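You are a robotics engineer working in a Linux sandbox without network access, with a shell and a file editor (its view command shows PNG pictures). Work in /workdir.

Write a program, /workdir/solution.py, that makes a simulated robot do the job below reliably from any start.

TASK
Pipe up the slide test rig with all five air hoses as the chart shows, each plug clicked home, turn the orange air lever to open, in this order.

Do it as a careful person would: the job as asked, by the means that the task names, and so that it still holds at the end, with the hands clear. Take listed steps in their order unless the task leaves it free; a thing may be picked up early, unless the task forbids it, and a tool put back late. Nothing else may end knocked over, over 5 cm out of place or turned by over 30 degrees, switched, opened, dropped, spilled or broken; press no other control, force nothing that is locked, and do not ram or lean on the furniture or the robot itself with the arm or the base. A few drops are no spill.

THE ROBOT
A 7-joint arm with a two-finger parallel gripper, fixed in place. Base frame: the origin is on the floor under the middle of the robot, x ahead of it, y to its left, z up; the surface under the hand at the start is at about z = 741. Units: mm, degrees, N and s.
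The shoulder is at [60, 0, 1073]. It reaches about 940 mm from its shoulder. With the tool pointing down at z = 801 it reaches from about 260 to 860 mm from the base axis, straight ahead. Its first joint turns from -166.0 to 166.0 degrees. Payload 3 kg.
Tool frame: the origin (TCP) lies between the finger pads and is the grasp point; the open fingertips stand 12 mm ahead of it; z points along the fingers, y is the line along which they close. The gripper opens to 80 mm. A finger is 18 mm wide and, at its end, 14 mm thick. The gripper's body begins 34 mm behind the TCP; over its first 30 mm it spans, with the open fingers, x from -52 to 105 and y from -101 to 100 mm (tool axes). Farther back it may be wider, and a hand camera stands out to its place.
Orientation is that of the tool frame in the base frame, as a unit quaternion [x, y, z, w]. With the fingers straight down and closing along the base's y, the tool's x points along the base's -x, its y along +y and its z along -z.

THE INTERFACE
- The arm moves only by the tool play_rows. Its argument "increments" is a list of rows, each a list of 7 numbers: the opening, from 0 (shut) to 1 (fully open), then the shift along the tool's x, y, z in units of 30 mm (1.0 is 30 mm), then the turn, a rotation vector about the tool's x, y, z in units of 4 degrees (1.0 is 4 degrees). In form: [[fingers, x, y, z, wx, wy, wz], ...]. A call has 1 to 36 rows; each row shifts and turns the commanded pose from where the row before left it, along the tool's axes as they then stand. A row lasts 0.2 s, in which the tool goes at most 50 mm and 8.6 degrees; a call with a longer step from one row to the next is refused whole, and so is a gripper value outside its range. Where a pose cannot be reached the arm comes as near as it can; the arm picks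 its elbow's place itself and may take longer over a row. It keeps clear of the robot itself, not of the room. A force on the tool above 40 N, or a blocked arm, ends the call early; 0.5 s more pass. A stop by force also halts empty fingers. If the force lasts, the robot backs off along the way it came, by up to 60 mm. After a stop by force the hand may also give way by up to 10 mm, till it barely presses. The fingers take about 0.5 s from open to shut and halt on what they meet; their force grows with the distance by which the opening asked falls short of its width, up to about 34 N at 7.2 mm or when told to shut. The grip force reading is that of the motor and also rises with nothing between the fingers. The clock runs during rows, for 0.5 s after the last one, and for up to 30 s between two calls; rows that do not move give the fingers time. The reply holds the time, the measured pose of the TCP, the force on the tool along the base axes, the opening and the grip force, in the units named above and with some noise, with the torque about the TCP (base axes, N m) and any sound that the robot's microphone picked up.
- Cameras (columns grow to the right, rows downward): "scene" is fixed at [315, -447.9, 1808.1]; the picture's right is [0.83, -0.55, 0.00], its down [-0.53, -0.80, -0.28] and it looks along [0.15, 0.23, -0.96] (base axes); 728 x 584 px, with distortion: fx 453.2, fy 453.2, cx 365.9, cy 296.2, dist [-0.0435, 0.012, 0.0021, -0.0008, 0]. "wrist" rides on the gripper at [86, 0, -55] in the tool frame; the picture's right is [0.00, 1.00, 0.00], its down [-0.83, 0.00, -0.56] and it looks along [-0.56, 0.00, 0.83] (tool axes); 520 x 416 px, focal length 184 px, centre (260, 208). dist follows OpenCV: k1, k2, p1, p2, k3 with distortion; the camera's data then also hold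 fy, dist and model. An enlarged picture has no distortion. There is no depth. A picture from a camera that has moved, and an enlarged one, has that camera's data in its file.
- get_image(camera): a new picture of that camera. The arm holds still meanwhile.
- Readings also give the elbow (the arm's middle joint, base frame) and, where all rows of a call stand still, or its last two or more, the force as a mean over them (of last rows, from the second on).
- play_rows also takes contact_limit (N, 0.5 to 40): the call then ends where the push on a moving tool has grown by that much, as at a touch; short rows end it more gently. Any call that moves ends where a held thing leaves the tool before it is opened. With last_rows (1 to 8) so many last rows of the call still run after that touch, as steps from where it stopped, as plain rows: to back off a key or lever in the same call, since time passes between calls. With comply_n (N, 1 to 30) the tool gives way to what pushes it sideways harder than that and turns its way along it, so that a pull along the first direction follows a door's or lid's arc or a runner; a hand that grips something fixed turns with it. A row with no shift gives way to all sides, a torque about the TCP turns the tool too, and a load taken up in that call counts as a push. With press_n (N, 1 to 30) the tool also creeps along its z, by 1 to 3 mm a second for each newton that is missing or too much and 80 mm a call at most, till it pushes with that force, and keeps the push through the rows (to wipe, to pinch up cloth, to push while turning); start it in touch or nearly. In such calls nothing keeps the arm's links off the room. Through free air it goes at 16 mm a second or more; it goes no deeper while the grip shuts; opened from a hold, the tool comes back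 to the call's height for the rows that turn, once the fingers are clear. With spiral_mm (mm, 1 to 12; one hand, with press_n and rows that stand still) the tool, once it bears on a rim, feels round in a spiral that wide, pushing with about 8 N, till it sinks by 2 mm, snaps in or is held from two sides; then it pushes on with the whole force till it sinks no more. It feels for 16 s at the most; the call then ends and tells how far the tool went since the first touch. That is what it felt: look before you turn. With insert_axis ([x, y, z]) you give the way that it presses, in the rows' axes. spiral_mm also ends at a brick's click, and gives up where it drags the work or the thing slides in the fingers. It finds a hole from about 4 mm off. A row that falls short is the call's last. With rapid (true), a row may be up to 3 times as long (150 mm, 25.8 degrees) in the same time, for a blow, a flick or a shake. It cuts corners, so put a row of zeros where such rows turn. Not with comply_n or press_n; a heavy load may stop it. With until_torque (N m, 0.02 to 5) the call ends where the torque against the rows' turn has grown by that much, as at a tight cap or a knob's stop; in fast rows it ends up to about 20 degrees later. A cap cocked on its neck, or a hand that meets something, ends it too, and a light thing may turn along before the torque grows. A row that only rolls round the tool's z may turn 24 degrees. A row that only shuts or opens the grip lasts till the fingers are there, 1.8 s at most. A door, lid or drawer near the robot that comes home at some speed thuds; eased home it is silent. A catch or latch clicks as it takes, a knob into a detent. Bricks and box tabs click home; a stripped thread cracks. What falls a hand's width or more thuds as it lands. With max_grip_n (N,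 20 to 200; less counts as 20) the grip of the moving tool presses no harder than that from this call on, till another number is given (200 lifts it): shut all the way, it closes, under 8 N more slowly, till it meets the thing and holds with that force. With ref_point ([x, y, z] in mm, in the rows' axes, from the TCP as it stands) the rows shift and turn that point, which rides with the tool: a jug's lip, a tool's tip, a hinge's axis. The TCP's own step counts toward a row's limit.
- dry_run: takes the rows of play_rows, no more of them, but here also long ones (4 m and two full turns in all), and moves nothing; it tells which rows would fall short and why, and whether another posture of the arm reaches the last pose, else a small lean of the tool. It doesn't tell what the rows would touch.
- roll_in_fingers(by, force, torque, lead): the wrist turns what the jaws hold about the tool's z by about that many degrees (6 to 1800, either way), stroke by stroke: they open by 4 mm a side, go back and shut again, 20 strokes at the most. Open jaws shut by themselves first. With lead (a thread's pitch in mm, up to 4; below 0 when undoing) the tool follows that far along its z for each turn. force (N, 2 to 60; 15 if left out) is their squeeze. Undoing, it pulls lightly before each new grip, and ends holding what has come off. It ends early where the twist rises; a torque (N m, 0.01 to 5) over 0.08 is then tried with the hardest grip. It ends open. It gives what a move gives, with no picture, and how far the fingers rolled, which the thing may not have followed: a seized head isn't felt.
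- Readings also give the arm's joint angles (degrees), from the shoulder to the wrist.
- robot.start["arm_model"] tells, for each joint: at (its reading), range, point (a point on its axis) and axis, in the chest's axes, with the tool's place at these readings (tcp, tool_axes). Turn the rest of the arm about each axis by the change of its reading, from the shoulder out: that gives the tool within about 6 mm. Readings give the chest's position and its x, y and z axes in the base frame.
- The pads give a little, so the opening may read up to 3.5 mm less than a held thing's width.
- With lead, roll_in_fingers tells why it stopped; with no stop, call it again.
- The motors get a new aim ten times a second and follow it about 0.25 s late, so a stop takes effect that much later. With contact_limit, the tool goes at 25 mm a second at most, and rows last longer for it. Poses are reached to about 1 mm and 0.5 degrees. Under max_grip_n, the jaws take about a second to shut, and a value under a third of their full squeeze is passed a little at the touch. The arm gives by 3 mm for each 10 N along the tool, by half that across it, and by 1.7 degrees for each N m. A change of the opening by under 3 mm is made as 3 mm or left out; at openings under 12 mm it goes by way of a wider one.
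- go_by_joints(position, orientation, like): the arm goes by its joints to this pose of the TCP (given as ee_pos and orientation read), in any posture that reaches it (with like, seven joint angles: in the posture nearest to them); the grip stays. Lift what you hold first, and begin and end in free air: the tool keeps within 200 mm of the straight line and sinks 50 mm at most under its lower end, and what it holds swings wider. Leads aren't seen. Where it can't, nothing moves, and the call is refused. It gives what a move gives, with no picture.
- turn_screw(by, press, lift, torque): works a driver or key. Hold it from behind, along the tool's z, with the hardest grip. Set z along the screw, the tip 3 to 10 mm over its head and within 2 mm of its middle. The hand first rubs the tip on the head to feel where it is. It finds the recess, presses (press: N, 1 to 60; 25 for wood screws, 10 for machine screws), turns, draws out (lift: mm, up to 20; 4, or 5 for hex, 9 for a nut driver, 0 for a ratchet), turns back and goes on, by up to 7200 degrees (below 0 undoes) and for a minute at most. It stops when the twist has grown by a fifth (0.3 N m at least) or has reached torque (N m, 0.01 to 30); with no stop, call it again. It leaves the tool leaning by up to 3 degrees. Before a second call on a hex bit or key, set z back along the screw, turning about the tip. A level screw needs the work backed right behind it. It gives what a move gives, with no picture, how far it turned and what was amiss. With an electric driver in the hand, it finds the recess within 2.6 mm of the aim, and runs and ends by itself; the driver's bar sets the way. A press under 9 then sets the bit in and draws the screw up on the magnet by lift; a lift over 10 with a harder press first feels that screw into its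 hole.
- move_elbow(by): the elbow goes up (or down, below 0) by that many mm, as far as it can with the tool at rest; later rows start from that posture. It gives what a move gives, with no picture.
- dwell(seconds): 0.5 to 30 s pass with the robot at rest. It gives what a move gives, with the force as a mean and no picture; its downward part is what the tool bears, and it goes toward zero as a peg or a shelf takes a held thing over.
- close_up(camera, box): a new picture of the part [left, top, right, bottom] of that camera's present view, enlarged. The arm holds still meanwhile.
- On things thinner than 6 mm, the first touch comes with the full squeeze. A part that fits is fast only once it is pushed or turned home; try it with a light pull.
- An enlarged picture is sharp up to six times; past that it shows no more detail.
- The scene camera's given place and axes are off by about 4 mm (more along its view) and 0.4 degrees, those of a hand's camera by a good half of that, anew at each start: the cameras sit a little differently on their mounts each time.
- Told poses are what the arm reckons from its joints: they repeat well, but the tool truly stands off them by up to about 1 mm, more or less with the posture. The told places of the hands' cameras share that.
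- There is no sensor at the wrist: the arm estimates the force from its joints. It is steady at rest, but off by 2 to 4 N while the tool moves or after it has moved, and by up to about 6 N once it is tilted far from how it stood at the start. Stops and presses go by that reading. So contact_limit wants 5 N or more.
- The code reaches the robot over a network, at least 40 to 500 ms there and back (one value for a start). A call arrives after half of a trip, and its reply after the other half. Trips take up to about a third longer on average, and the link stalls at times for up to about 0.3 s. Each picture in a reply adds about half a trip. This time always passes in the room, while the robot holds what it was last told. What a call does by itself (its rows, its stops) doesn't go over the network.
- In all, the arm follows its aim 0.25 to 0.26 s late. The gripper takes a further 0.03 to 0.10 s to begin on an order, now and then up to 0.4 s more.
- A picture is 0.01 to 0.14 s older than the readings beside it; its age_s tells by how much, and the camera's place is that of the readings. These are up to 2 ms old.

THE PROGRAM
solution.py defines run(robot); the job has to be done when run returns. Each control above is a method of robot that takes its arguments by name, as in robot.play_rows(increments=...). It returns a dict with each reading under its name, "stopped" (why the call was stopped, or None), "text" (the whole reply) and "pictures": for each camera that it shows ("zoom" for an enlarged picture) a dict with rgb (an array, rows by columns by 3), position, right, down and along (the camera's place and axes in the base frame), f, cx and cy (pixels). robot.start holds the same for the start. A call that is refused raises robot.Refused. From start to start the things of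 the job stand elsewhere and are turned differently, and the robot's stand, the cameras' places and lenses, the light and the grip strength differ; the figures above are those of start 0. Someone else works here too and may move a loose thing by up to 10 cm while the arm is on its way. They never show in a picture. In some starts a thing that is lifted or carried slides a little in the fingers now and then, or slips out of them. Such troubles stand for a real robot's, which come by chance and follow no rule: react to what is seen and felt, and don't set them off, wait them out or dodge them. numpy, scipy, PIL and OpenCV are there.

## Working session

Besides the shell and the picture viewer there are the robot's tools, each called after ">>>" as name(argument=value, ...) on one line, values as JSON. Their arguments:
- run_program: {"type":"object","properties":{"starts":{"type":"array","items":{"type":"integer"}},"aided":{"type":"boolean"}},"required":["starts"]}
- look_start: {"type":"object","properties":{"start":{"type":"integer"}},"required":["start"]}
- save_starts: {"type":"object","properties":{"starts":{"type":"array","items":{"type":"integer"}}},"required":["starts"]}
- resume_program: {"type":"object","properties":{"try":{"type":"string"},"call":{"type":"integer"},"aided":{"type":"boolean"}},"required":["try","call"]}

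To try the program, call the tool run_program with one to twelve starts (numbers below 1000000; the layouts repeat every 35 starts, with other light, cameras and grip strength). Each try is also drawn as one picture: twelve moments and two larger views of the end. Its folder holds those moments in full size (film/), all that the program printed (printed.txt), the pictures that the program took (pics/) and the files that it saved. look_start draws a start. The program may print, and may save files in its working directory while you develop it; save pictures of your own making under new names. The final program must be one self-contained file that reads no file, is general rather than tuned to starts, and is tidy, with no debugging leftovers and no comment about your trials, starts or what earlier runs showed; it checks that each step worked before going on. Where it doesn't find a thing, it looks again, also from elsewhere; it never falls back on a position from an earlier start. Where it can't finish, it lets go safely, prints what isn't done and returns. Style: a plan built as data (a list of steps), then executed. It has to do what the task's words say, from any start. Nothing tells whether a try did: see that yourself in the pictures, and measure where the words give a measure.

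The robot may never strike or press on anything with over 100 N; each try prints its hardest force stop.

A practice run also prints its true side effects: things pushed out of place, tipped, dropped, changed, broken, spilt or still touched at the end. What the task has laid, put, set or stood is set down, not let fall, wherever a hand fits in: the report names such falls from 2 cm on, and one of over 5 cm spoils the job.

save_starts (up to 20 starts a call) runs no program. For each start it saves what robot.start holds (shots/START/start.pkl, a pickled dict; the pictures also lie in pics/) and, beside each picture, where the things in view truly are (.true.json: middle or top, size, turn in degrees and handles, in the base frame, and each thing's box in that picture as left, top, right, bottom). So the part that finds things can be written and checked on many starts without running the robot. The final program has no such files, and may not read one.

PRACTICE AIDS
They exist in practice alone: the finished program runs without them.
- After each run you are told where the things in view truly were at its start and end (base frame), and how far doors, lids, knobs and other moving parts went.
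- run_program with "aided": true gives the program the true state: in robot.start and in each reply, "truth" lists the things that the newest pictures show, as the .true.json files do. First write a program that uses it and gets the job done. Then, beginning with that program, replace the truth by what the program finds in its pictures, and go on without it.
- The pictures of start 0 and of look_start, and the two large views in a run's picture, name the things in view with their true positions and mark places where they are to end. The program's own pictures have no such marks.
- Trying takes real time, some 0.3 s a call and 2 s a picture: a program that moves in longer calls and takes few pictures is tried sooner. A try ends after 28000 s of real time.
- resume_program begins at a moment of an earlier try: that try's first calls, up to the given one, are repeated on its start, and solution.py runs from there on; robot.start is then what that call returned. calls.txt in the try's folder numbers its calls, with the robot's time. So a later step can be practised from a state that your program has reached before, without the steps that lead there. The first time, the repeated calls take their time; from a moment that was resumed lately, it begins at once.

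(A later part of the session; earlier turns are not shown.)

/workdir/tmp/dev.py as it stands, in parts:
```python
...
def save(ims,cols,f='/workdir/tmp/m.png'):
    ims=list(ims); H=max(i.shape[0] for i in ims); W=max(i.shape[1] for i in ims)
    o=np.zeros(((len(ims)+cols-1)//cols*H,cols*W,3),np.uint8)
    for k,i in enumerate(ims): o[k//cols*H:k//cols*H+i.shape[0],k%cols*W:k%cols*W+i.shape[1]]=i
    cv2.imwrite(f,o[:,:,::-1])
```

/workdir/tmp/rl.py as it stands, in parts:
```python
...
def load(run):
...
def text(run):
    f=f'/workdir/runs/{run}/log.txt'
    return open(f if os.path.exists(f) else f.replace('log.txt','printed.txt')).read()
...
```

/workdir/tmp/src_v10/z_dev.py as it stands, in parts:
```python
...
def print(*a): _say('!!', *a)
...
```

>>> run_program(starts=[5024,5025,5026,5027,5028,5029,5030,5031,5032,5033,5034])

```text
start 5024: the program ran to its end; ended at 714 s after 408 calls; force stops 1, the hardest at 40 N; side effects: none; picture: runs/058_start5024/film.png
truly, at the start (base frame, mm): red air hose middle [366.0, -110.0, 747.0]; red hose plug middle [425.0, -201.0, 748.0], turned 178.0 degrees; red hose plug middle [469.0, -202.0, 748.0], turned 178.0 degrees; yellow air hose middle [374.0, 60.0, 744.0]; yellow hose plug middle [391.0, -77.0, 748.0], turned -164.0 degrees; yellow hose plug middle [433.0, -65.0, 748.0], turned -164.0 degrees; blue air hose middle [578.0, 77.0, 744.0]; blue hose plug middle [528.0, -4.0, 748.0], turned 146.0 degrees; blue hose plug middle [565.0, -29.0, 748.0], turned 146.0 degrees; yellow air hose middle [534.0, -399.0, 744.0]; yellow hose plug middle [510.0, -263.0, 748.0], turned 1.0 degrees; yellow hose plug middle [554.0, -262.0, 748.0], turned 1.0 degrees; blue air hose middle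 [455.0, -439.0, 745.0]; blue hose plug middle [432.0, -339.0, 748.0], turned 0.0 degrees; blue hose plug middle [475.0, -338.0, 748.0], turned 0.0 degrees; orange air lever middle [636.0, 104.0, 836.0], turned to 0.0 degrees (shut 0.0, open 90.0)
truly, at the end (base frame, mm): red air hose middle [485.0, -63.0, 759.0]; red hose plug middle [596.0, -210.0, 783.0], turned -91.0 degrees; red hose plug middle [597.0, 140.0, 782.0], turned -90.0 degrees; yellow air hose middle [477.0, -49.0, 757.0]; yellow hose plug middle [597.0, -175.0, 782.0], turned -90.0 degrees; yellow hose plug middle [597.0, 40.0, 782.0], turned -90.0 degrees; blue air hose middle [521.0, -61.0, 776.0]; blue hose plug middle [597.0, -140.0, 782.0], turned -90.0 degrees; blue hose plug middle [597.0, -40.0, 783.0], turned -88.0 degrees; yellow air hose middle [509.0, -376.0, 766.0]; yellow hose plug middle [597.0, -460.0, 782.0], turned 89.0 degrees; yellow hose plug middle [597.0, -245.0, 782.0], turned -90.0 degrees; blue air hose middle [527.0, -348.0, 782.0]; blue hose plug middle [597.0, -380.0, 782.0], turned -90.0 degrees; blue hose plug middle [597.0, -280.0, 782.0], turned 89.0 degrees; orange air lever middle [600.0, 140.0, 836.0], turned to 90.0 degrees (shut 0.0, open 90.0)
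truly, parts that move: orange air lever turns from 0 (shut) to 90 (open) degrees: 0 at the start, 0 to 90 on the way, 90 at the end
A hose hangs on a finger; laying it off.
All five hoses are plugged in and the air lever is open.

start 5025: the program ran to its end; ended at 552 s after 360 calls; force stops 0; side effects: none; picture: runs/058_start5025/film.png
truly, at the start (base frame, mm): red air hose middle [400.0, 278.0, 744.0]; red hose plug middle [520.0, 147.0, 748.0], turned -130.0 degrees; red hose plug middle [549.0, 181.0, 748.0], turned -130.0 degrees; yellow air hose middle [483.0, 347.0, 744.0]; yellow hose plug middle [578.0, 264.0, 748.0], turned -141.0 degrees; yellow hose plug middle [612.0, 292.0, 748.0], turned -141.0 degrees; blue air hose middle [421.0, 535.0, 744.0]; blue hose plug middle [445.0, 443.0, 748.0], turned -168.0 degrees; blue hose plug middle [488.0, 452.0, 748.0], turned -168.0 degrees; yellow air hose middle [726.0, 48.0, 744.0]; yellow hose plug middle [606.0, 115.0, 748.0], turned 52.0 degrees; yellow hose plug middle [633.0, 150.0, 748.0], turned 52.0 degrees; blue air hose middle [811.0, 95.0, 744.0]; blue hose plug middle [713.0, 127.0, 748.0], turned 60.0 degrees; blue hose plug middle [735.0, 165.0, 748.0], turned 60.0 degrees; orange air lever middle [483.0, 558.0, 836.0], turned to 0.0 degrees (shut 0.0, open 90.0)
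truly, at the end (base frame, mm): red air hose middle [454.0, 339.0, 754.0]; red hose plug middle [676.0, 309.0, 782.0], turned -45.0 degrees; red hose plug middle [429.0, 556.0, 781.0], turned -46.0 degrees; yellow air hose middle [492.0, 328.0, 759.0]; yellow hose plug middle [652.0, 334.0, 782.0], turned -45.0 degrees; yellow hose plug middle [500.0, 485.0, 782.0], turned -44.0 degrees; blue air hose middle [516.0, 359.0, 762.0]; blue hose plug middle [556.0, 429.0, 782.0], turned -45.0 degrees; blue hose plug middle [627.0, 358.0, 782.0], turned -45.0 degrees; yellow air hose middle [701.0, 127.0, 756.0]; yellow hose plug middle [701.0, 284.0, 782.0], turned -45.0 degrees; yellow hose plug middle [853.0, 132.0, 782.0], turned -45.0 degrees; blue air hose middle [735.0, 199.0, 777.0]; blue hose plug middle [797.0, 188.0, 783.0], turned 142.0 degrees; blue hose plug middle [726.0, 259.0, 782.0], turned -49.0 degrees; orange air lever middle [431.0, 558.0, 836.0], turned to 90.0 degrees (shut 0.0, open 90.0)
truly, parts that move: orange air lever turns from 0 (shut) to 90 (open) degrees: 0 at the start, 0 to 90 on the way, 90 at the end
connect blue B2 SHUT B: the arm did not arrive (stopped in row 8: the held thing left the tool; the commanded pose is now the measured one)
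A hose hangs on a finger; laying it off.
connect blue B2 SHUT B: there is no room for the jaws
All five hoses are plugged in and the air lever is open.

start 5026: the program ran to its end; ended at 421 s after 270 calls; force stops 0; side effects: none; picture: runs/058_start5026/film.png
truly, at the start (base frame, mm): red air hose middle [172.0, -297.0, 744.0]; red hose plug middle [45.0, -422.0, 748.0], turned 142.0 degrees; red hose plug middle [80.0, -449.0, 748.0], turned 142.0 degrees; yellow air hose middle [340.0, -308.0, 744.0]; yellow hose plug middle [256.0, -402.0, 748.0], turned 128.0 degrees; yellow hose plug middle [283.0, -436.0, 748.0], turned 128.0 degrees; blue air hose middle [452.0, -293.0, 745.0]; blue hose plug middle [353.0, -323.0, 748.0], turned 119.0 degrees; blue hose plug middle [375.0, -362.0, 748.0], turned 119.0 degrees; yellow air hose middle [67.0, -572.0, 744.0]; yellow hose plug middle [151.0, -475.0, 748.0], turned -32.0 degrees; yellow hose plug middle [188.0, -498.0, 748.0], turned -32.0 degrees; blue air hose middle [47.0, -692.0, 745.0]; blue hose plug middle [120.0, -620.0, 748.0], turned -58.0 degrees; blue hose plug middle [144.0, -657.0, 748.0], turned -58.0 degrees; orange air lever middle [558.0, -341.0, 836.0], turned to 0.0 degrees (shut 0.0, open 90.0)
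truly, at the end (base frame, mm): red air hose middle [336.0, -310.0, 753.0]; red hose plug middle [309.0, -535.0, 782.0], turned -134.0 degrees; red hose plug middle [556.0, -288.0, 782.0], turned -135.0 degrees; yellow air hose middle [327.0, -346.0, 756.0]; yellow hose plug middle [333.0, -510.0, 782.0], turned -135.0 degrees; yellow hose plug middle [485.0, -358.0, 782.0], turned -135.0 degrees; blue air hose middle [338.0, -375.0, 762.0]; blue hose plug middle [358.0, -486.0, 782.0], turned -135.0 degrees; blue hose plug middle [429.0, -415.0, 782.0], turned -135.0 degrees; yellow air hose middle [134.0, -560.0, 757.0]; yellow hose plug middle [284.0, -560.0, 782.0], turned -135.0 degrees; yellow hose plug middle [132.0, -711.0, 783.0], turned -136.0 degrees; blue air hose middle [159.0, -564.0, 767.0]; blue hose plug middle [259.0, -585.0, 782.0], turned 45.0 degrees; blue hose plug middle [188.0, -655.0, 783.0], turned 47.0 degrees; orange air lever middle [558.0, -290.0, 836.0], turned to 90.0 degrees (shut 0.0, open 90.0)
truly, parts that move: orange air lever turns from 0 (shut) to 90 (open) degrees: 0 at the start, 0 to 90 on the way, 90 at the end
All five hoses are plugged in and the air lever is open.

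start 5027: the program ran to its end; ended at 616 s after 355 calls; force stops 0; side effects: none; picture: runs/058_start5027/film.png
truly, at the start (base frame, mm): red air hose middle [275.0, 387.0, 744.0]; red hose plug middle [403.0, 264.0, 748.0], turned -127.0 degrees; red hose plug middle [430.0, 299.0, 748.0], turned -127.0 degrees; yellow air hose middle [309.0, 437.0, 745.0]; yellow hose plug middle [421.0, 365.0, 748.0], turned -124.0 degrees; yellow hose plug middle [445.0, 402.0, 748.0], turned -124.0 degrees; blue air hose middle [228.0, 585.0, 745.0]; blue hose plug middle [290.0, 503.0, 748.0], turned -130.0 degrees; blue hose plug middle [319.0, 537.0, 748.0], turned -131.0 degrees; yellow air hose middle [585.0, 128.0, 744.0]; yellow hose plug middle [493.0, 204.0, 748.0], turned 71.0 degrees; yellow hose plug middle [507.0, 245.0, 748.0], turned 71.0 degrees; blue air hose middle [691.0, 153.0, 744.0]; blue hose plug middle [591.0, 178.0, 748.0], turned 64.0 degrees; blue hose plug middle [610.0, 218.0, 748.0], turned 64.0 degrees; orange air lever middle [341.0, 629.0, 836.0], turned to 0.0 degrees (shut 0.0, open 90.0)
truly, at the end (base frame, mm): red air hose middle [328.0, 416.0, 755.0]; red hose plug middle [535.0, 379.0, 782.0], turned -45.0 degrees; red hose plug middle [287.0, 627.0, 783.0], turned -45.0 degrees; yellow air hose middle [332.0, 418.0, 763.0]; yellow hose plug middle [510.0, 404.0, 782.0], turned -45.0 degrees; yellow hose plug middle [358.0, 556.0, 782.0], turned -45.0 degrees; blue air hose middle [461.0, 421.0, 805.0]; blue hose plug middle [485.0, 429.0, 782.0], turned 135.0 degrees; blue hose plug middle [415.0, 500.0, 782.0], turned -45.0 degrees; yellow air hose middle [549.0, 208.0, 758.0]; yellow hose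 plug middle [560.0, 355.0, 782.0], turned -45.0 degrees; yellow hose plug middle [712.0, 203.0, 782.0], turned -45.0 degrees; blue air hose middle [564.0, 221.0, 762.0]; blue hose plug middle [584.0, 330.0, 782.0], turned -45.0 degrees; blue hose plug middle [655.0, 259.0, 782.0], turned -45.0 degrees; orange air lever middle [290.0, 629.0, 836.0], turned to 90.0 degrees (shut 0.0, open 90.0)
truly, parts that move: orange air lever turns from 0 (shut) to 90 (open) degrees: 0 at the start, 0 to 90 on the way, 90 at the end
All five hoses are plugged in and the air lever is open.

start 5028: the program ran to its end; ended at 486 s after 306 calls; force stops 0; side effects: none; picture: runs/058_start5028/film.png
truly, at the start (base frame, mm): red air hose middle [371.0, 314.0, 744.0]; red hose plug middle [448.0, 154.0, 748.0], turned -147.0 degrees; red hose plug middle [485.0, 178.0, 748.0], turned -147.0 degrees; yellow air hose middle [375.0, 448.0, 744.0]; yellow hose plug middle [459.0, 339.0, 748.0], turned -133.0 degrees; yellow hose plug middle [489.0, 371.0, 748.0], turned -133.0 degrees; blue air hose middle [310.0, 642.0, 743.0]; blue hose plug middle [342.0, 543.0, 748.0], turned -150.0 degrees; blue hose plug middle [380.0, 566.0, 748.0], turned -150.0 degrees; yellow air hose middle [650.0, 261.0, 746.0]; yellow hose plug middle [516.0, 265.0, 748.0], turned 82.0 degrees; yellow hose plug middle [522.0, 309.0, 748.0], turned 82.0 degrees; blue air hose middle [688.0, 142.0, 745.0]; blue hose plug middle [620.0, 220.0, 748.0], turned 29.0 degrees; blue hose plug middle [659.0, 241.0, 748.0], turned 29.0 degrees; orange air lever middle [412.0, 629.0, 836.0], turned to 0.0 degrees (shut 0.0, open 90.0)
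truly, at the end (base frame, mm): red air hose middle [381.0, 430.0, 759.0]; red hose plug middle [606.0, 379.0, 783.0], turned -44.0 degrees; red hose plug middle [358.0, 627.0, 782.0], turned -45.0 degrees; yellow air hose middle [429.0, 413.0, 755.0]; yellow hose plug middle [581.0, 404.0, 782.0], turned -45.0 degrees; yellow hose plug middle [429.0, 556.0, 782.0], turned -45.0 degrees; blue air hose middle [448.0, 412.0, 769.0]; blue hose plug middle [556.0, 429.0, 782.0], turned -44.0 degrees; blue hose plug middle [485.0, 500.0, 783.0], turned -45.0 degrees; yellow air hose middle [686.0, 217.0, 761.0]; yellow hose plug middle [631.0, 355.0, 782.0], turned -45.0 degrees; yellow hose plug middle [783.0, 203.0, 782.0], turned -45.0 degrees; blue air hose middle [641.0, 296.0, 763.0]; blue hose plug middle [655.0, 330.0, 782.0], turned -45.0 degrees; blue hose plug middle [726.0, 259.0, 783.0], turned -46.0 degrees; orange air lever middle [360.0, 629.0, 836.0], turned to 90.0 degrees (shut 0.0, open 90.0)
truly, parts that move: orange air lever turns from 0 (shut) to 90 (open) degrees: 0 at the start, 0 to 90 on the way, 90 at the end
All five hoses are plugged in and the air lever is open.

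start 5029: the program ran to its end; ended at 514 s after 324 calls; force stops 0; side effects: none; picture: runs/058_start5029/film.png
truly, at the start (base frame, mm): red air hose middle [443.0, 189.0, 744.0]; red hose plug middle [489.0, 17.0, 748.0], turned -158.0 degrees; red hose plug middle [530.0, 34.0, 748.0], turned -158.0 degrees; yellow air hose middle [423.0, 370.0, 744.0]; yellow hose plug middle [504.0, 258.0, 748.0], turned -135.0 degrees; yellow hose plug middle [535.0, 289.0, 748.0], turned -135.0 degrees; blue air hose middle [390.0, 478.0, 745.0]; blue hose plug middle [412.0, 381.0, 748.0], turned -162.0 degrees; blue hose plug middle [454.0, 394.0, 748.0], turned -162.0 degrees; yellow air hose middle [526.0, 74.0, 744.0]; yellow hose plug middle [449.0, 189.0, 748.0], turned 25.0 degrees; yellow hose plug middle [488.0, 207.0, 748.0], turned 25.0 degrees; blue air hose middle [672.0, 183.0, 744.0]; blue hose plug middle [581.0, 231.0, 748.0], turned 50.0 degrees; blue hose plug middle [610.0, 265.0, 747.0], turned 50.0 degrees; orange air lever middle [412.0, 558.0, 836.0], turned to 0.0 degrees (shut 0.0, open 90.0)
truly, at the end (base frame, mm): red air hose middle [406.0, 330.0, 759.0]; red hose plug middle [606.0, 309.0, 782.0], turned -65.0 degrees; red hose plug middle [358.0, 556.0, 782.0], turned -45.0 degrees; yellow air hose middle [416.0, 388.0, 760.0]; yellow hose plug middle [581.0, 334.0, 782.0], turned -45.0 degrees; yellow hose plug middle [429.0, 486.0, 782.0], turned -45.0 degrees; blue air hose middle [437.0, 365.0, 763.0]; blue hose plug middle [556.0, 358.0, 782.0], turned -45.0 degrees; blue hose plug middle [485.0, 429.0, 782.0], turned -48.0 degrees; yellow air hose middle [635.0, 112.0, 756.0]; yellow hose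 plug middle [631.0, 284.0, 782.0], turned -45.0 degrees; yellow hose plug middle [782.0, 132.0, 782.0], turned -46.0 degrees; blue air hose middle [616.0, 165.0, 768.0]; blue hose plug middle [655.0, 259.0, 783.0], turned -46.0 degrees; blue hose plug middle [726.0, 188.0, 783.0], turned -45.0 degrees; orange air lever middle [360.0, 558.0, 836.0], turned to 90.0 degrees (shut 0.0, open 90.0)
truly, parts that move: orange air lever turns from 0 (shut) to 90 (open) degrees: 0 at the start, 0 to 90 on the way, 90 at the end
All five hoses are plugged in and the air lever is open.

start 5030: the program ran to its end; ended at 742 s after 440 calls; force stops 0; side effects: none; picture: runs/058_start5030/film.png
truly, at the start (base frame, mm): red air hose middle [424.0, 277.0, 744.0]; red hose plug middle [520.0, 127.0, 748.0], turned -140.0 degrees; red hose plug middle [554.0, 156.0, 748.0], turned -140.0 degrees; yellow air hose middle [420.0, 549.0, 744.0]; yellow hose plug middle [451.0, 415.0, 748.0], turned -158.0 degrees; yellow hose plug middle [491.0, 431.0, 748.0], turned -158.0 degrees; blue air hose middle [350.0, 655.0, 745.0]; blue hose plug middle [368.0, 539.0, 748.0], turned -159.0 degrees; blue hose plug middle [406.0, 588.0, 748.0], turned -174.0 degrees; yellow air hose middle [692.0, 210.0, 744.0]; yellow hose plug middle [555.0, 227.0, 748.0], turned 74.0 degrees; yellow hose plug middle [567.0, 269.0, 748.0], turned 75.0 degrees; blue air hose middle [698.0, 271.0, 745.0]; blue hose plug middle [599.0, 301.0, 748.0], turned 61.0 degrees; blue hose plug middle [621.0, 339.0, 748.0], turned 61.0 degrees; orange air lever middle [447.0, 664.0, 836.0], turned to 0.0 degrees (shut 0.0, open 90.0)
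truly, at the end (base frame, mm): red air hose middle [422.0, 439.0, 754.0]; red hose plug middle [641.0, 415.0, 782.0], turned -45.0 degrees; red hose plug middle [394.0, 662.0, 782.0], turned -45.0 degrees; yellow air hose middle [484.0, 470.0, 766.0]; yellow hose plug middle [616.0, 440.0, 782.0], turned -45.0 degrees; yellow hose plug middle [464.0, 592.0, 782.0], turned -45.0 degrees; blue air hose middle [517.0, 460.0, 769.0]; blue hose plug middle [592.0, 464.0, 782.0], turned -45.0 degrees; blue hose plug middle [521.0, 535.0, 782.0], turned -45.0 degrees; yellow air hose middle [685.0, 287.0, 764.0]; yellow hose plug middle [666.0, 390.0, 782.0], turned -43.0 degrees; yellow hose plug middle [817.0, 238.0, 782.0], turned -47.0 degrees; blue air hose middle [677.0, 287.0, 774.0]; blue hose plug middle [762.0, 294.0, 782.0], turned -42.0 degrees; blue hose plug middle [691.0, 365.0, 782.0], turned 135.0 degrees; orange air lever middle [396.0, 664.0, 836.0], turned to 90.0 degrees (shut 0.0, open 90.0)
truly, parts that move: orange air lever turns from 0 (shut) to 90 (open) degrees: 0 at the start, 0 to 90 on the way, 90 at the end
connect blue B2 SHUT B: the arm did not arrive (None)
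A hose hangs on a finger; laying it off.
connect blue B2 SHUT B: there is no room for the jaws
connect blue B2 SHUT B: there is no room for the jaws
All five hoses are plugged in and the air lever is open.

start 5031: the program ran to its end; ended at 599 s after 361 calls; force stops 0; side effects: none; picture: runs/058_start5031/film.png
truly, at the start (base frame, mm): red air hose middle [449.0, 122.0, 669.0]; red hose plug middle [573.0, 74.0, 748.0], turned -95.0 degrees; red hose plug middle [581.0, 117.0, 749.0], turned -91.0 degrees; yellow air hose middle [440.0, 521.0, 745.0]; yellow hose plug middle [462.0, 385.0, 748.0], turned -160.0 degrees; yellow hose plug middle [502.0, 399.0, 748.0], turned -162.0 degrees; blue air hose middle [403.0, 543.0, 746.0]; blue hose plug middle [467.0, 459.0, 749.0], turned -135.0 degrees; blue hose plug middle [493.0, 498.0, 749.0], turned -137.0 degrees; yellow air hose middle [657.0, 228.0, 744.0]; yellow hose plug middle [554.0, 319.0, 748.0], turned 39.0 degrees; yellow hose plug middle [588.0, 347.0, 748.0], turned 39.0 degrees; blue air hose middle [802.0, 205.0, 744.0]; blue hose plug middle [707.0, 229.0, 748.0], turned 73.0 degrees; blue hose plug middle [720.0, 271.0, 748.0], turned 73.0 degrees; orange air lever middle [483.0, 629.0, 836.0], turned to 0.0 degrees (shut 0.0, open 90.0)
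truly, at the end (base frame, mm): red air hose middle [463.0, 383.0, 755.0]; red hose plug middle [677.0, 379.0, 782.0], turned -46.0 degrees; red hose plug middle [429.0, 627.0, 782.0], turned -45.0 degrees; yellow air hose middle [473.0, 467.0, 759.0]; yellow hose plug middle [651.0, 404.0, 782.0], turned -46.0 degrees; yellow hose plug middle [500.0, 556.0, 782.0], turned -45.0 degrees; blue air hose middle [543.0, 401.0, 761.0]; blue hose plug middle [627.0, 429.0, 782.0], turned -49.0 degrees; blue hose plug middle [556.0, 500.0, 782.0], turned 132.0 degrees; yellow air hose middle [724.0, 192.0, 760.0]; yellow hose plug middle [701.0, 355.0, 782.0], turned -45.0 degrees; yellow hose plug middle [853.0, 203.0, 782.0], turned -45.0 degrees; blue air hose middle [711.0, 221.0, 767.0]; blue hose plug middle [726.0, 330.0, 782.0], turned -45.0 degrees; blue hose plug middle [797.0, 259.0, 782.0], turned 132.0 degrees; orange air lever middle [431.0, 629.0, 836.0], turned to 90.0 degrees (shut 0.0, open 90.0)
truly, parts that move: orange air lever turns from 0 (shut) to 90 (open) degrees: 0 at the start, 0 to 90 on the way, 90 at the end
connect red P AIR: the red hose is no longer where it was
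All five hoses are plugged in and the air lever is open.

start 5032: the program ran to its end; ended at 611 s after 326 calls; force stops 0; side effects: none; picture: runs/058_start5032/film.png
truly, at the start (base frame, mm): red air hose middle [319.0, 308.0, 744.0]; red hose plug middle [440.0, 178.0, 748.0], turned -130.0 degrees; red hose plug middle [468.0, 212.0, 748.0], turned -130.0 degrees; yellow air hose middle [302.0, 437.0, 744.0]; yellow hose plug middle [399.0, 339.0, 748.0], turned -126.0 degrees; yellow hose plug middle [425.0, 374.0, 748.0], turned -126.0 degrees; blue air hose middle [282.0, 614.0, 745.0]; blue hose plug middle [311.0, 514.0, 748.0], turned -152.0 degrees; blue hose plug middle [350.0, 535.0, 748.0], turned -152.0 degrees; yellow air hose middle [591.0, 223.0, 745.0]; yellow hose plug middle [471.0, 293.0, 748.0], turned 52.0 degrees; yellow hose plug middle [501.0, 325.0, 748.0], turned 53.0 degrees; blue air hose middle [647.0, 228.0, 745.0]; blue hose plug middle [542.0, 251.0, 748.0], turned 64.0 degrees; blue hose plug middle [580.0, 311.0, 748.0], turned 53.0 degrees; orange air lever middle [377.0, 664.0, 836.0], turned to 0.0 degrees (shut 0.0, open 90.0)
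truly, at the end (base frame, mm): red air hose middle [355.0, 430.0, 755.0]; red hose plug middle [570.0, 415.0, 783.0], turned -46.0 degrees; red hose plug middle [323.0, 662.0, 782.0], turned -45.0 degrees; yellow air hose middle [385.0, 439.0, 756.0]; yellow hose plug middle [546.0, 439.0, 783.0], turned -45.0 degrees; yellow hose plug middle [394.0, 592.0, 782.0], turned -45.0 degrees; blue air hose middle [414.0, 439.0, 766.0]; blue hose plug middle [450.0, 535.0, 783.0], turned 135.0 degrees; blue hose plug middle [521.0, 464.0, 782.0], turned -177.0 degrees; yellow air hose middle [642.0, 229.0, 759.0]; yellow hose plug middle [595.0, 390.0, 782.0], turned -45.0 degrees; yellow hose plug middle [747.0, 238.0, 782.0], turned -45.0 degrees; blue air hose middle [627.0, 279.0, 762.0]; blue hose plug middle [690.0, 294.0, 783.0], turned 152.0 degrees; blue hose plug middle [620.0, 365.0, 783.0], turned -42.0 degrees; orange air lever middle [325.0, 664.0, 836.0], turned to 90.0 degrees (shut 0.0, open 90.0)
truly, parts that move: orange air lever turns from 0 (shut) to 90 (open) degrees: 0 at the start, 0 to 90 on the way, 90 at the end
All five hoses are plugged in and the air lever is open.

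start 5033: the program ran to its end; ended at 507 s after 328 calls; force stops 0; side effects: none; picture: runs/058_start5033/film.png
truly, at the start (base frame, mm): red air hose middle [385.0, 254.0, 743.0]; red hose plug middle [529.0, 149.0, 748.0], turned -119.0 degrees; red hose plug middle [550.0, 187.0, 748.0], turned -119.0 degrees; yellow air hose middle [403.0, 446.0, 744.0]; yellow hose plug middle [497.0, 352.0, 748.0], turned -136.0 degrees; yellow hose plug middle [528.0, 383.0, 748.0], turned -136.0 degrees; blue air hose middle [378.0, 590.0, 745.0]; blue hose plug middle [419.0, 495.0, 748.0], turned -144.0 degrees; blue hose plug middle [455.0, 521.0, 748.0], turned -144.0 degrees; yellow air hose middle [605.0, 172.0, 744.0]; yellow hose plug middle [531.0, 288.0, 748.0], turned 24.0 degrees; yellow hose plug middle [571.0, 306.0, 748.0], turned 24.0 degrees; blue air hose middle [735.0, 208.0, 745.0]; blue hose plug middle [666.0, 284.0, 748.0], turned 30.0 degrees; blue hose plug middle [704.0, 306.0, 748.0], turned 30.0 degrees; orange air lever middle [483.0, 629.0, 836.0], turned to 0.0 degrees (shut 0.0, open 90.0)
truly, at the end (base frame, mm): red air hose middle [436.0, 406.0, 754.0]; red hose plug middle [676.0, 379.0, 782.0], turned -45.0 degrees; red hose plug middle [429.0, 627.0, 782.0], turned -45.0 degrees; yellow air hose middle [493.0, 400.0, 755.0]; yellow hose plug middle [652.0, 404.0, 782.0], turned -45.0 degrees; yellow hose plug middle [500.0, 556.0, 782.0], turned -45.0 degrees; blue air hose middle [513.0, 422.0, 767.0]; blue hose plug middle [556.0, 500.0, 782.0], turned 133.0 degrees; blue hose plug middle [627.0, 429.0, 783.0], turned -61.0 degrees; yellow air hose middle [695.0, 203.0, 756.0]; yellow hose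 plug middle [701.0, 355.0, 782.0], turned -45.0 degrees; yellow hose plug middle [853.0, 203.0, 783.0], turned -46.0 degrees; blue air hose middle [681.0, 266.0, 765.0]; blue hose plug middle [797.0, 259.0, 783.0], turned -51.0 degrees; blue hose plug middle [725.0, 330.0, 782.0], turned -50.0 degrees; orange air lever middle [431.0, 629.0, 836.0], turned to 90.0 degrees (shut 0.0, open 90.0)
truly, parts that move: orange air lever turns from 0 (shut) to 90 (open) degrees: 0 at the start, 0 to 90 on the way, 90 at the end
All five hoses are plugged in and the air lever is open.

start 5034: the program ran to its end; ended at 411 s after 265 calls; force stops 0; side effects: none; picture: runs/058_start5034/film.png
truly, at the start (base frame, mm): red air hose middle [350.0, 322.0, 744.0]; red hose plug middle [462.0, 184.0, 748.0], turned -133.0 degrees; red hose plug middle [493.0, 217.0, 748.0], turned -133.0 degrees; yellow air hose middle [337.0, 505.0, 744.0]; yellow hose plug middle [431.0, 408.0, 748.0], turned -134.0 degrees; yellow hose plug middle [461.0, 440.0, 748.0], turned -134.0 degrees; blue air hose middle [336.0, 636.0, 745.0]; blue hose plug middle [365.0, 537.0, 748.0], turned -151.0 degrees; blue hose plug middle [403.0, 558.0, 748.0], turned -151.0 degrees; yellow air hose middle [570.0, 206.0, 744.0]; yellow hose plug middle [507.0, 328.0, 748.0], turned 18.0 degrees; yellow hose plug middle [549.0, 342.0, 748.0], turned 18.0 degrees; blue air hose middle [741.0, 189.0, 745.0]; blue hose plug middle [677.0, 270.0, 748.0], turned 26.0 degrees; blue hose plug middle [716.0, 290.0, 748.0], turned 26.0 degrees; orange air lever middle [447.0, 664.0, 836.0], turned to 0.0 degrees (shut 0.0, open 90.0)
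truly, at the end (base frame, mm): red air hose middle [422.0, 428.0, 755.0]; red hose plug middle [641.0, 415.0, 782.0], turned -45.0 degrees; red hose plug middle [394.0, 662.0, 782.0], turned -45.0 degrees; yellow air hose middle [451.0, 434.0, 756.0]; yellow hose plug middle [616.0, 440.0, 782.0], turned -45.0 degrees; yellow hose plug middle [464.0, 592.0, 782.0], turned -45.0 degrees; blue air hose middle [481.0, 448.0, 772.0]; blue hose plug middle [521.0, 535.0, 783.0], turned -62.0 degrees; blue hose plug middle [592.0, 464.0, 782.0], turned -46.0 degrees; yellow air hose middle [662.0, 222.0, 755.0]; yellow hose plug middle [666.0, 390.0, 782.0], turned -45.0 degrees; yellow hose plug middle [818.0, 238.0, 782.0], turned -45.0 degrees; blue air hose middle [677.0, 252.0, 764.0]; blue hose plug middle [691.0, 365.0, 782.0], turned -45.0 degrees; blue hose plug middle [761.0, 295.0, 782.0], turned -45.0 degrees; orange air lever middle [396.0, 664.0, 836.0], turned to 90.0 degrees (shut 0.0, open 90.0)
truly, parts that move: orange air lever turns from 0 (shut) to 90 (open) degrees: 0 at the start, 0 to 90 on the way, 90 at the end
All five hoses are plugged in and the air lever is open.
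```

```bash
cd /workdir && cmp solution.py tmp/final_v10.py && echo final-in-place && python3 - <<'E'
from PIL import Image, ImageDraw
import glob, json, numpy as np
starts=(5025,5027,5029,5032,5033,5034)
o=Image.new('RGB',(1560,3*316*1))
o=Image.new('RGB',(1600,3*330))
for k,s in enumerate(starts):
    fs=sorted(glob.glob(f'runs/058_start{s}/pics/*.png'))
    wide=[f for f in fs if json.load(open(f[:-4]+'.json')).get('position',[0,0,0])[2]>1100][-2:]
    im=Image.new('RGB',(1040,416))
    for j,f in enumerate(wide): im.paste(Image.open(f).convert('RGB'),(520*j,0))
    im=im.resize((800,320)); ImageDraw.Draw(im).text((5,5),str(s),fill='white')
    o.paste(im,((k%2)*800,(k//2)*330)); print(s,[f[-12:] for f in wide],fs[-1][-12:])
o.save('tmp/end_058.png')
E
cat runs/05[238]_start50*/printed.txt | sed 's/^connect [a-z]* [A-Z0-9 ]*: //' | sort | uniq -c | sort -rn
```

```text
final-in-place
5025 ['391_zoom.png', '392_zoom.png'] 403_zoom.png
5027 ['388_zoom.png', '389_zoom.png'] 400_zoom.png
5029 ['353_zoom.png', '354_zoom.png'] 365_zoom.png
5032 ['359_zoom.png', '360_zoom.png'] 371_zoom.png
5033 ['358_zoom.png', '359_zoom.png'] 370_zoom.png
5034 ['291_zoom.png', '292_zoom.png'] 303_zoom.png
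     35 All five hoses are plugged in and the air lever is open.
      8 A hose hangs on a finger; laying it off.
      6 there is no room for the jaws
      5 the jaws are not cleanly on the blue hose
      2 the jaws are not cleanly on the yellow hose
      1 the red hose is no longer where it was
      1 the hand cannot get there
      1 the blue plug is not where it was expected
      1 the arm did not arrive (stopped in row 8: the held thing left the tool; the commanded pose is now the measured one)
      1 the arm did not arrive (stopped in row 6: the held thing left the tool; the commanded pose is now the measured one)
      1 the arm did not arrive (None)
```

View /workdir/tmp/end_058.png

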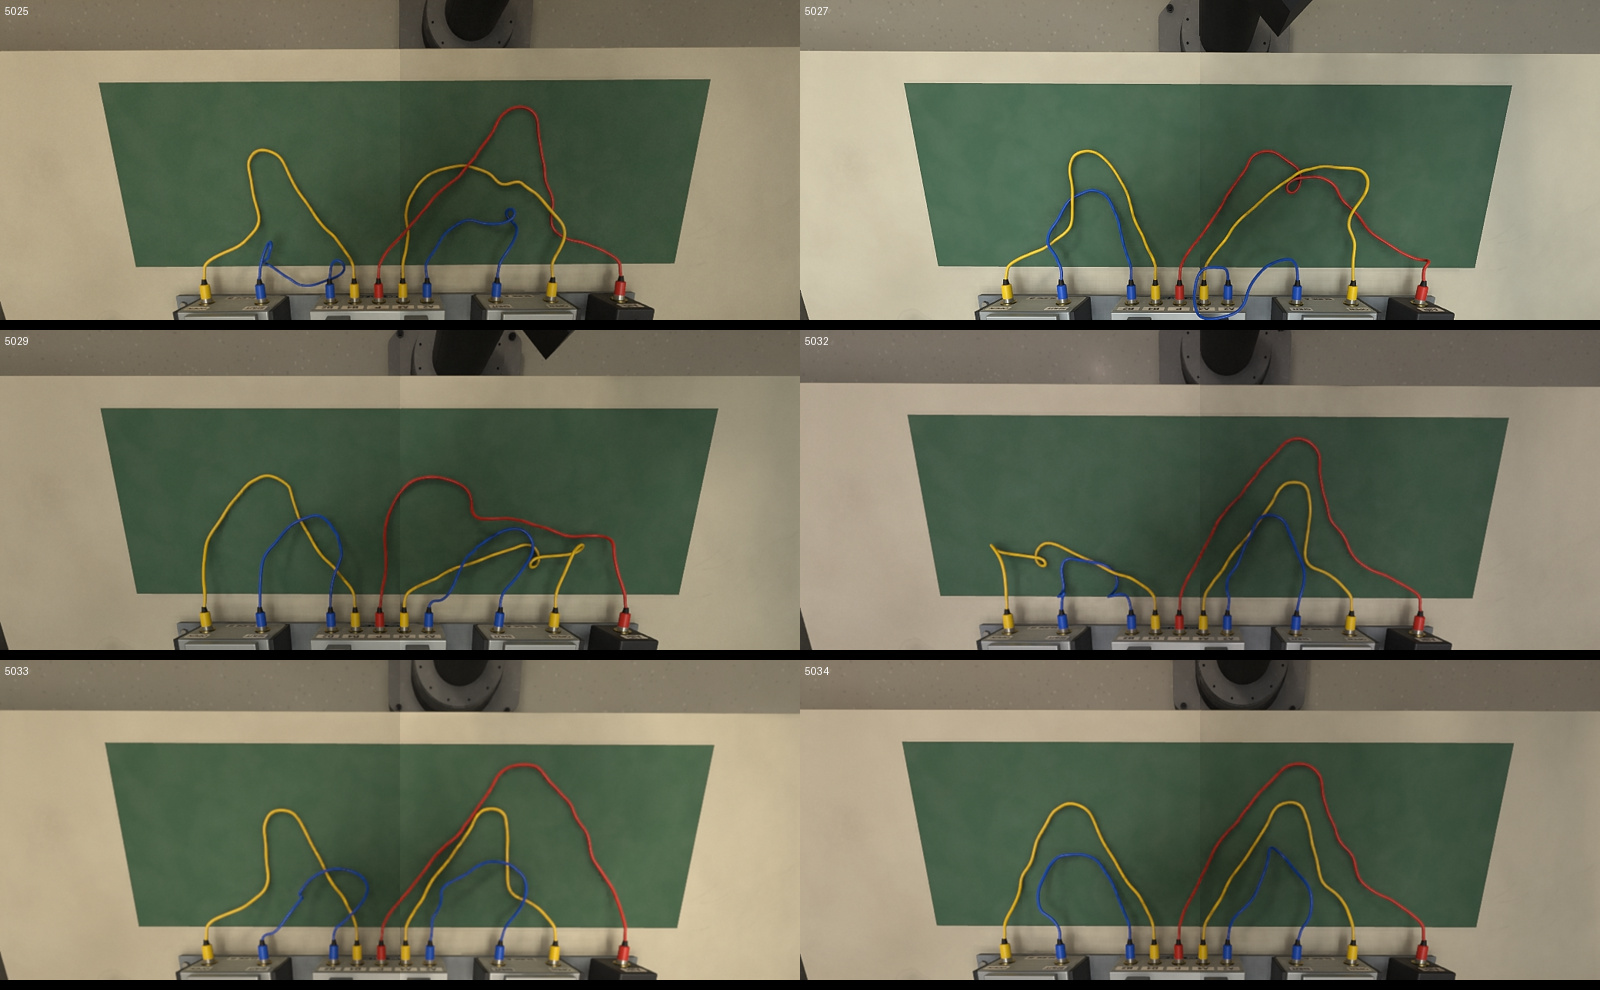

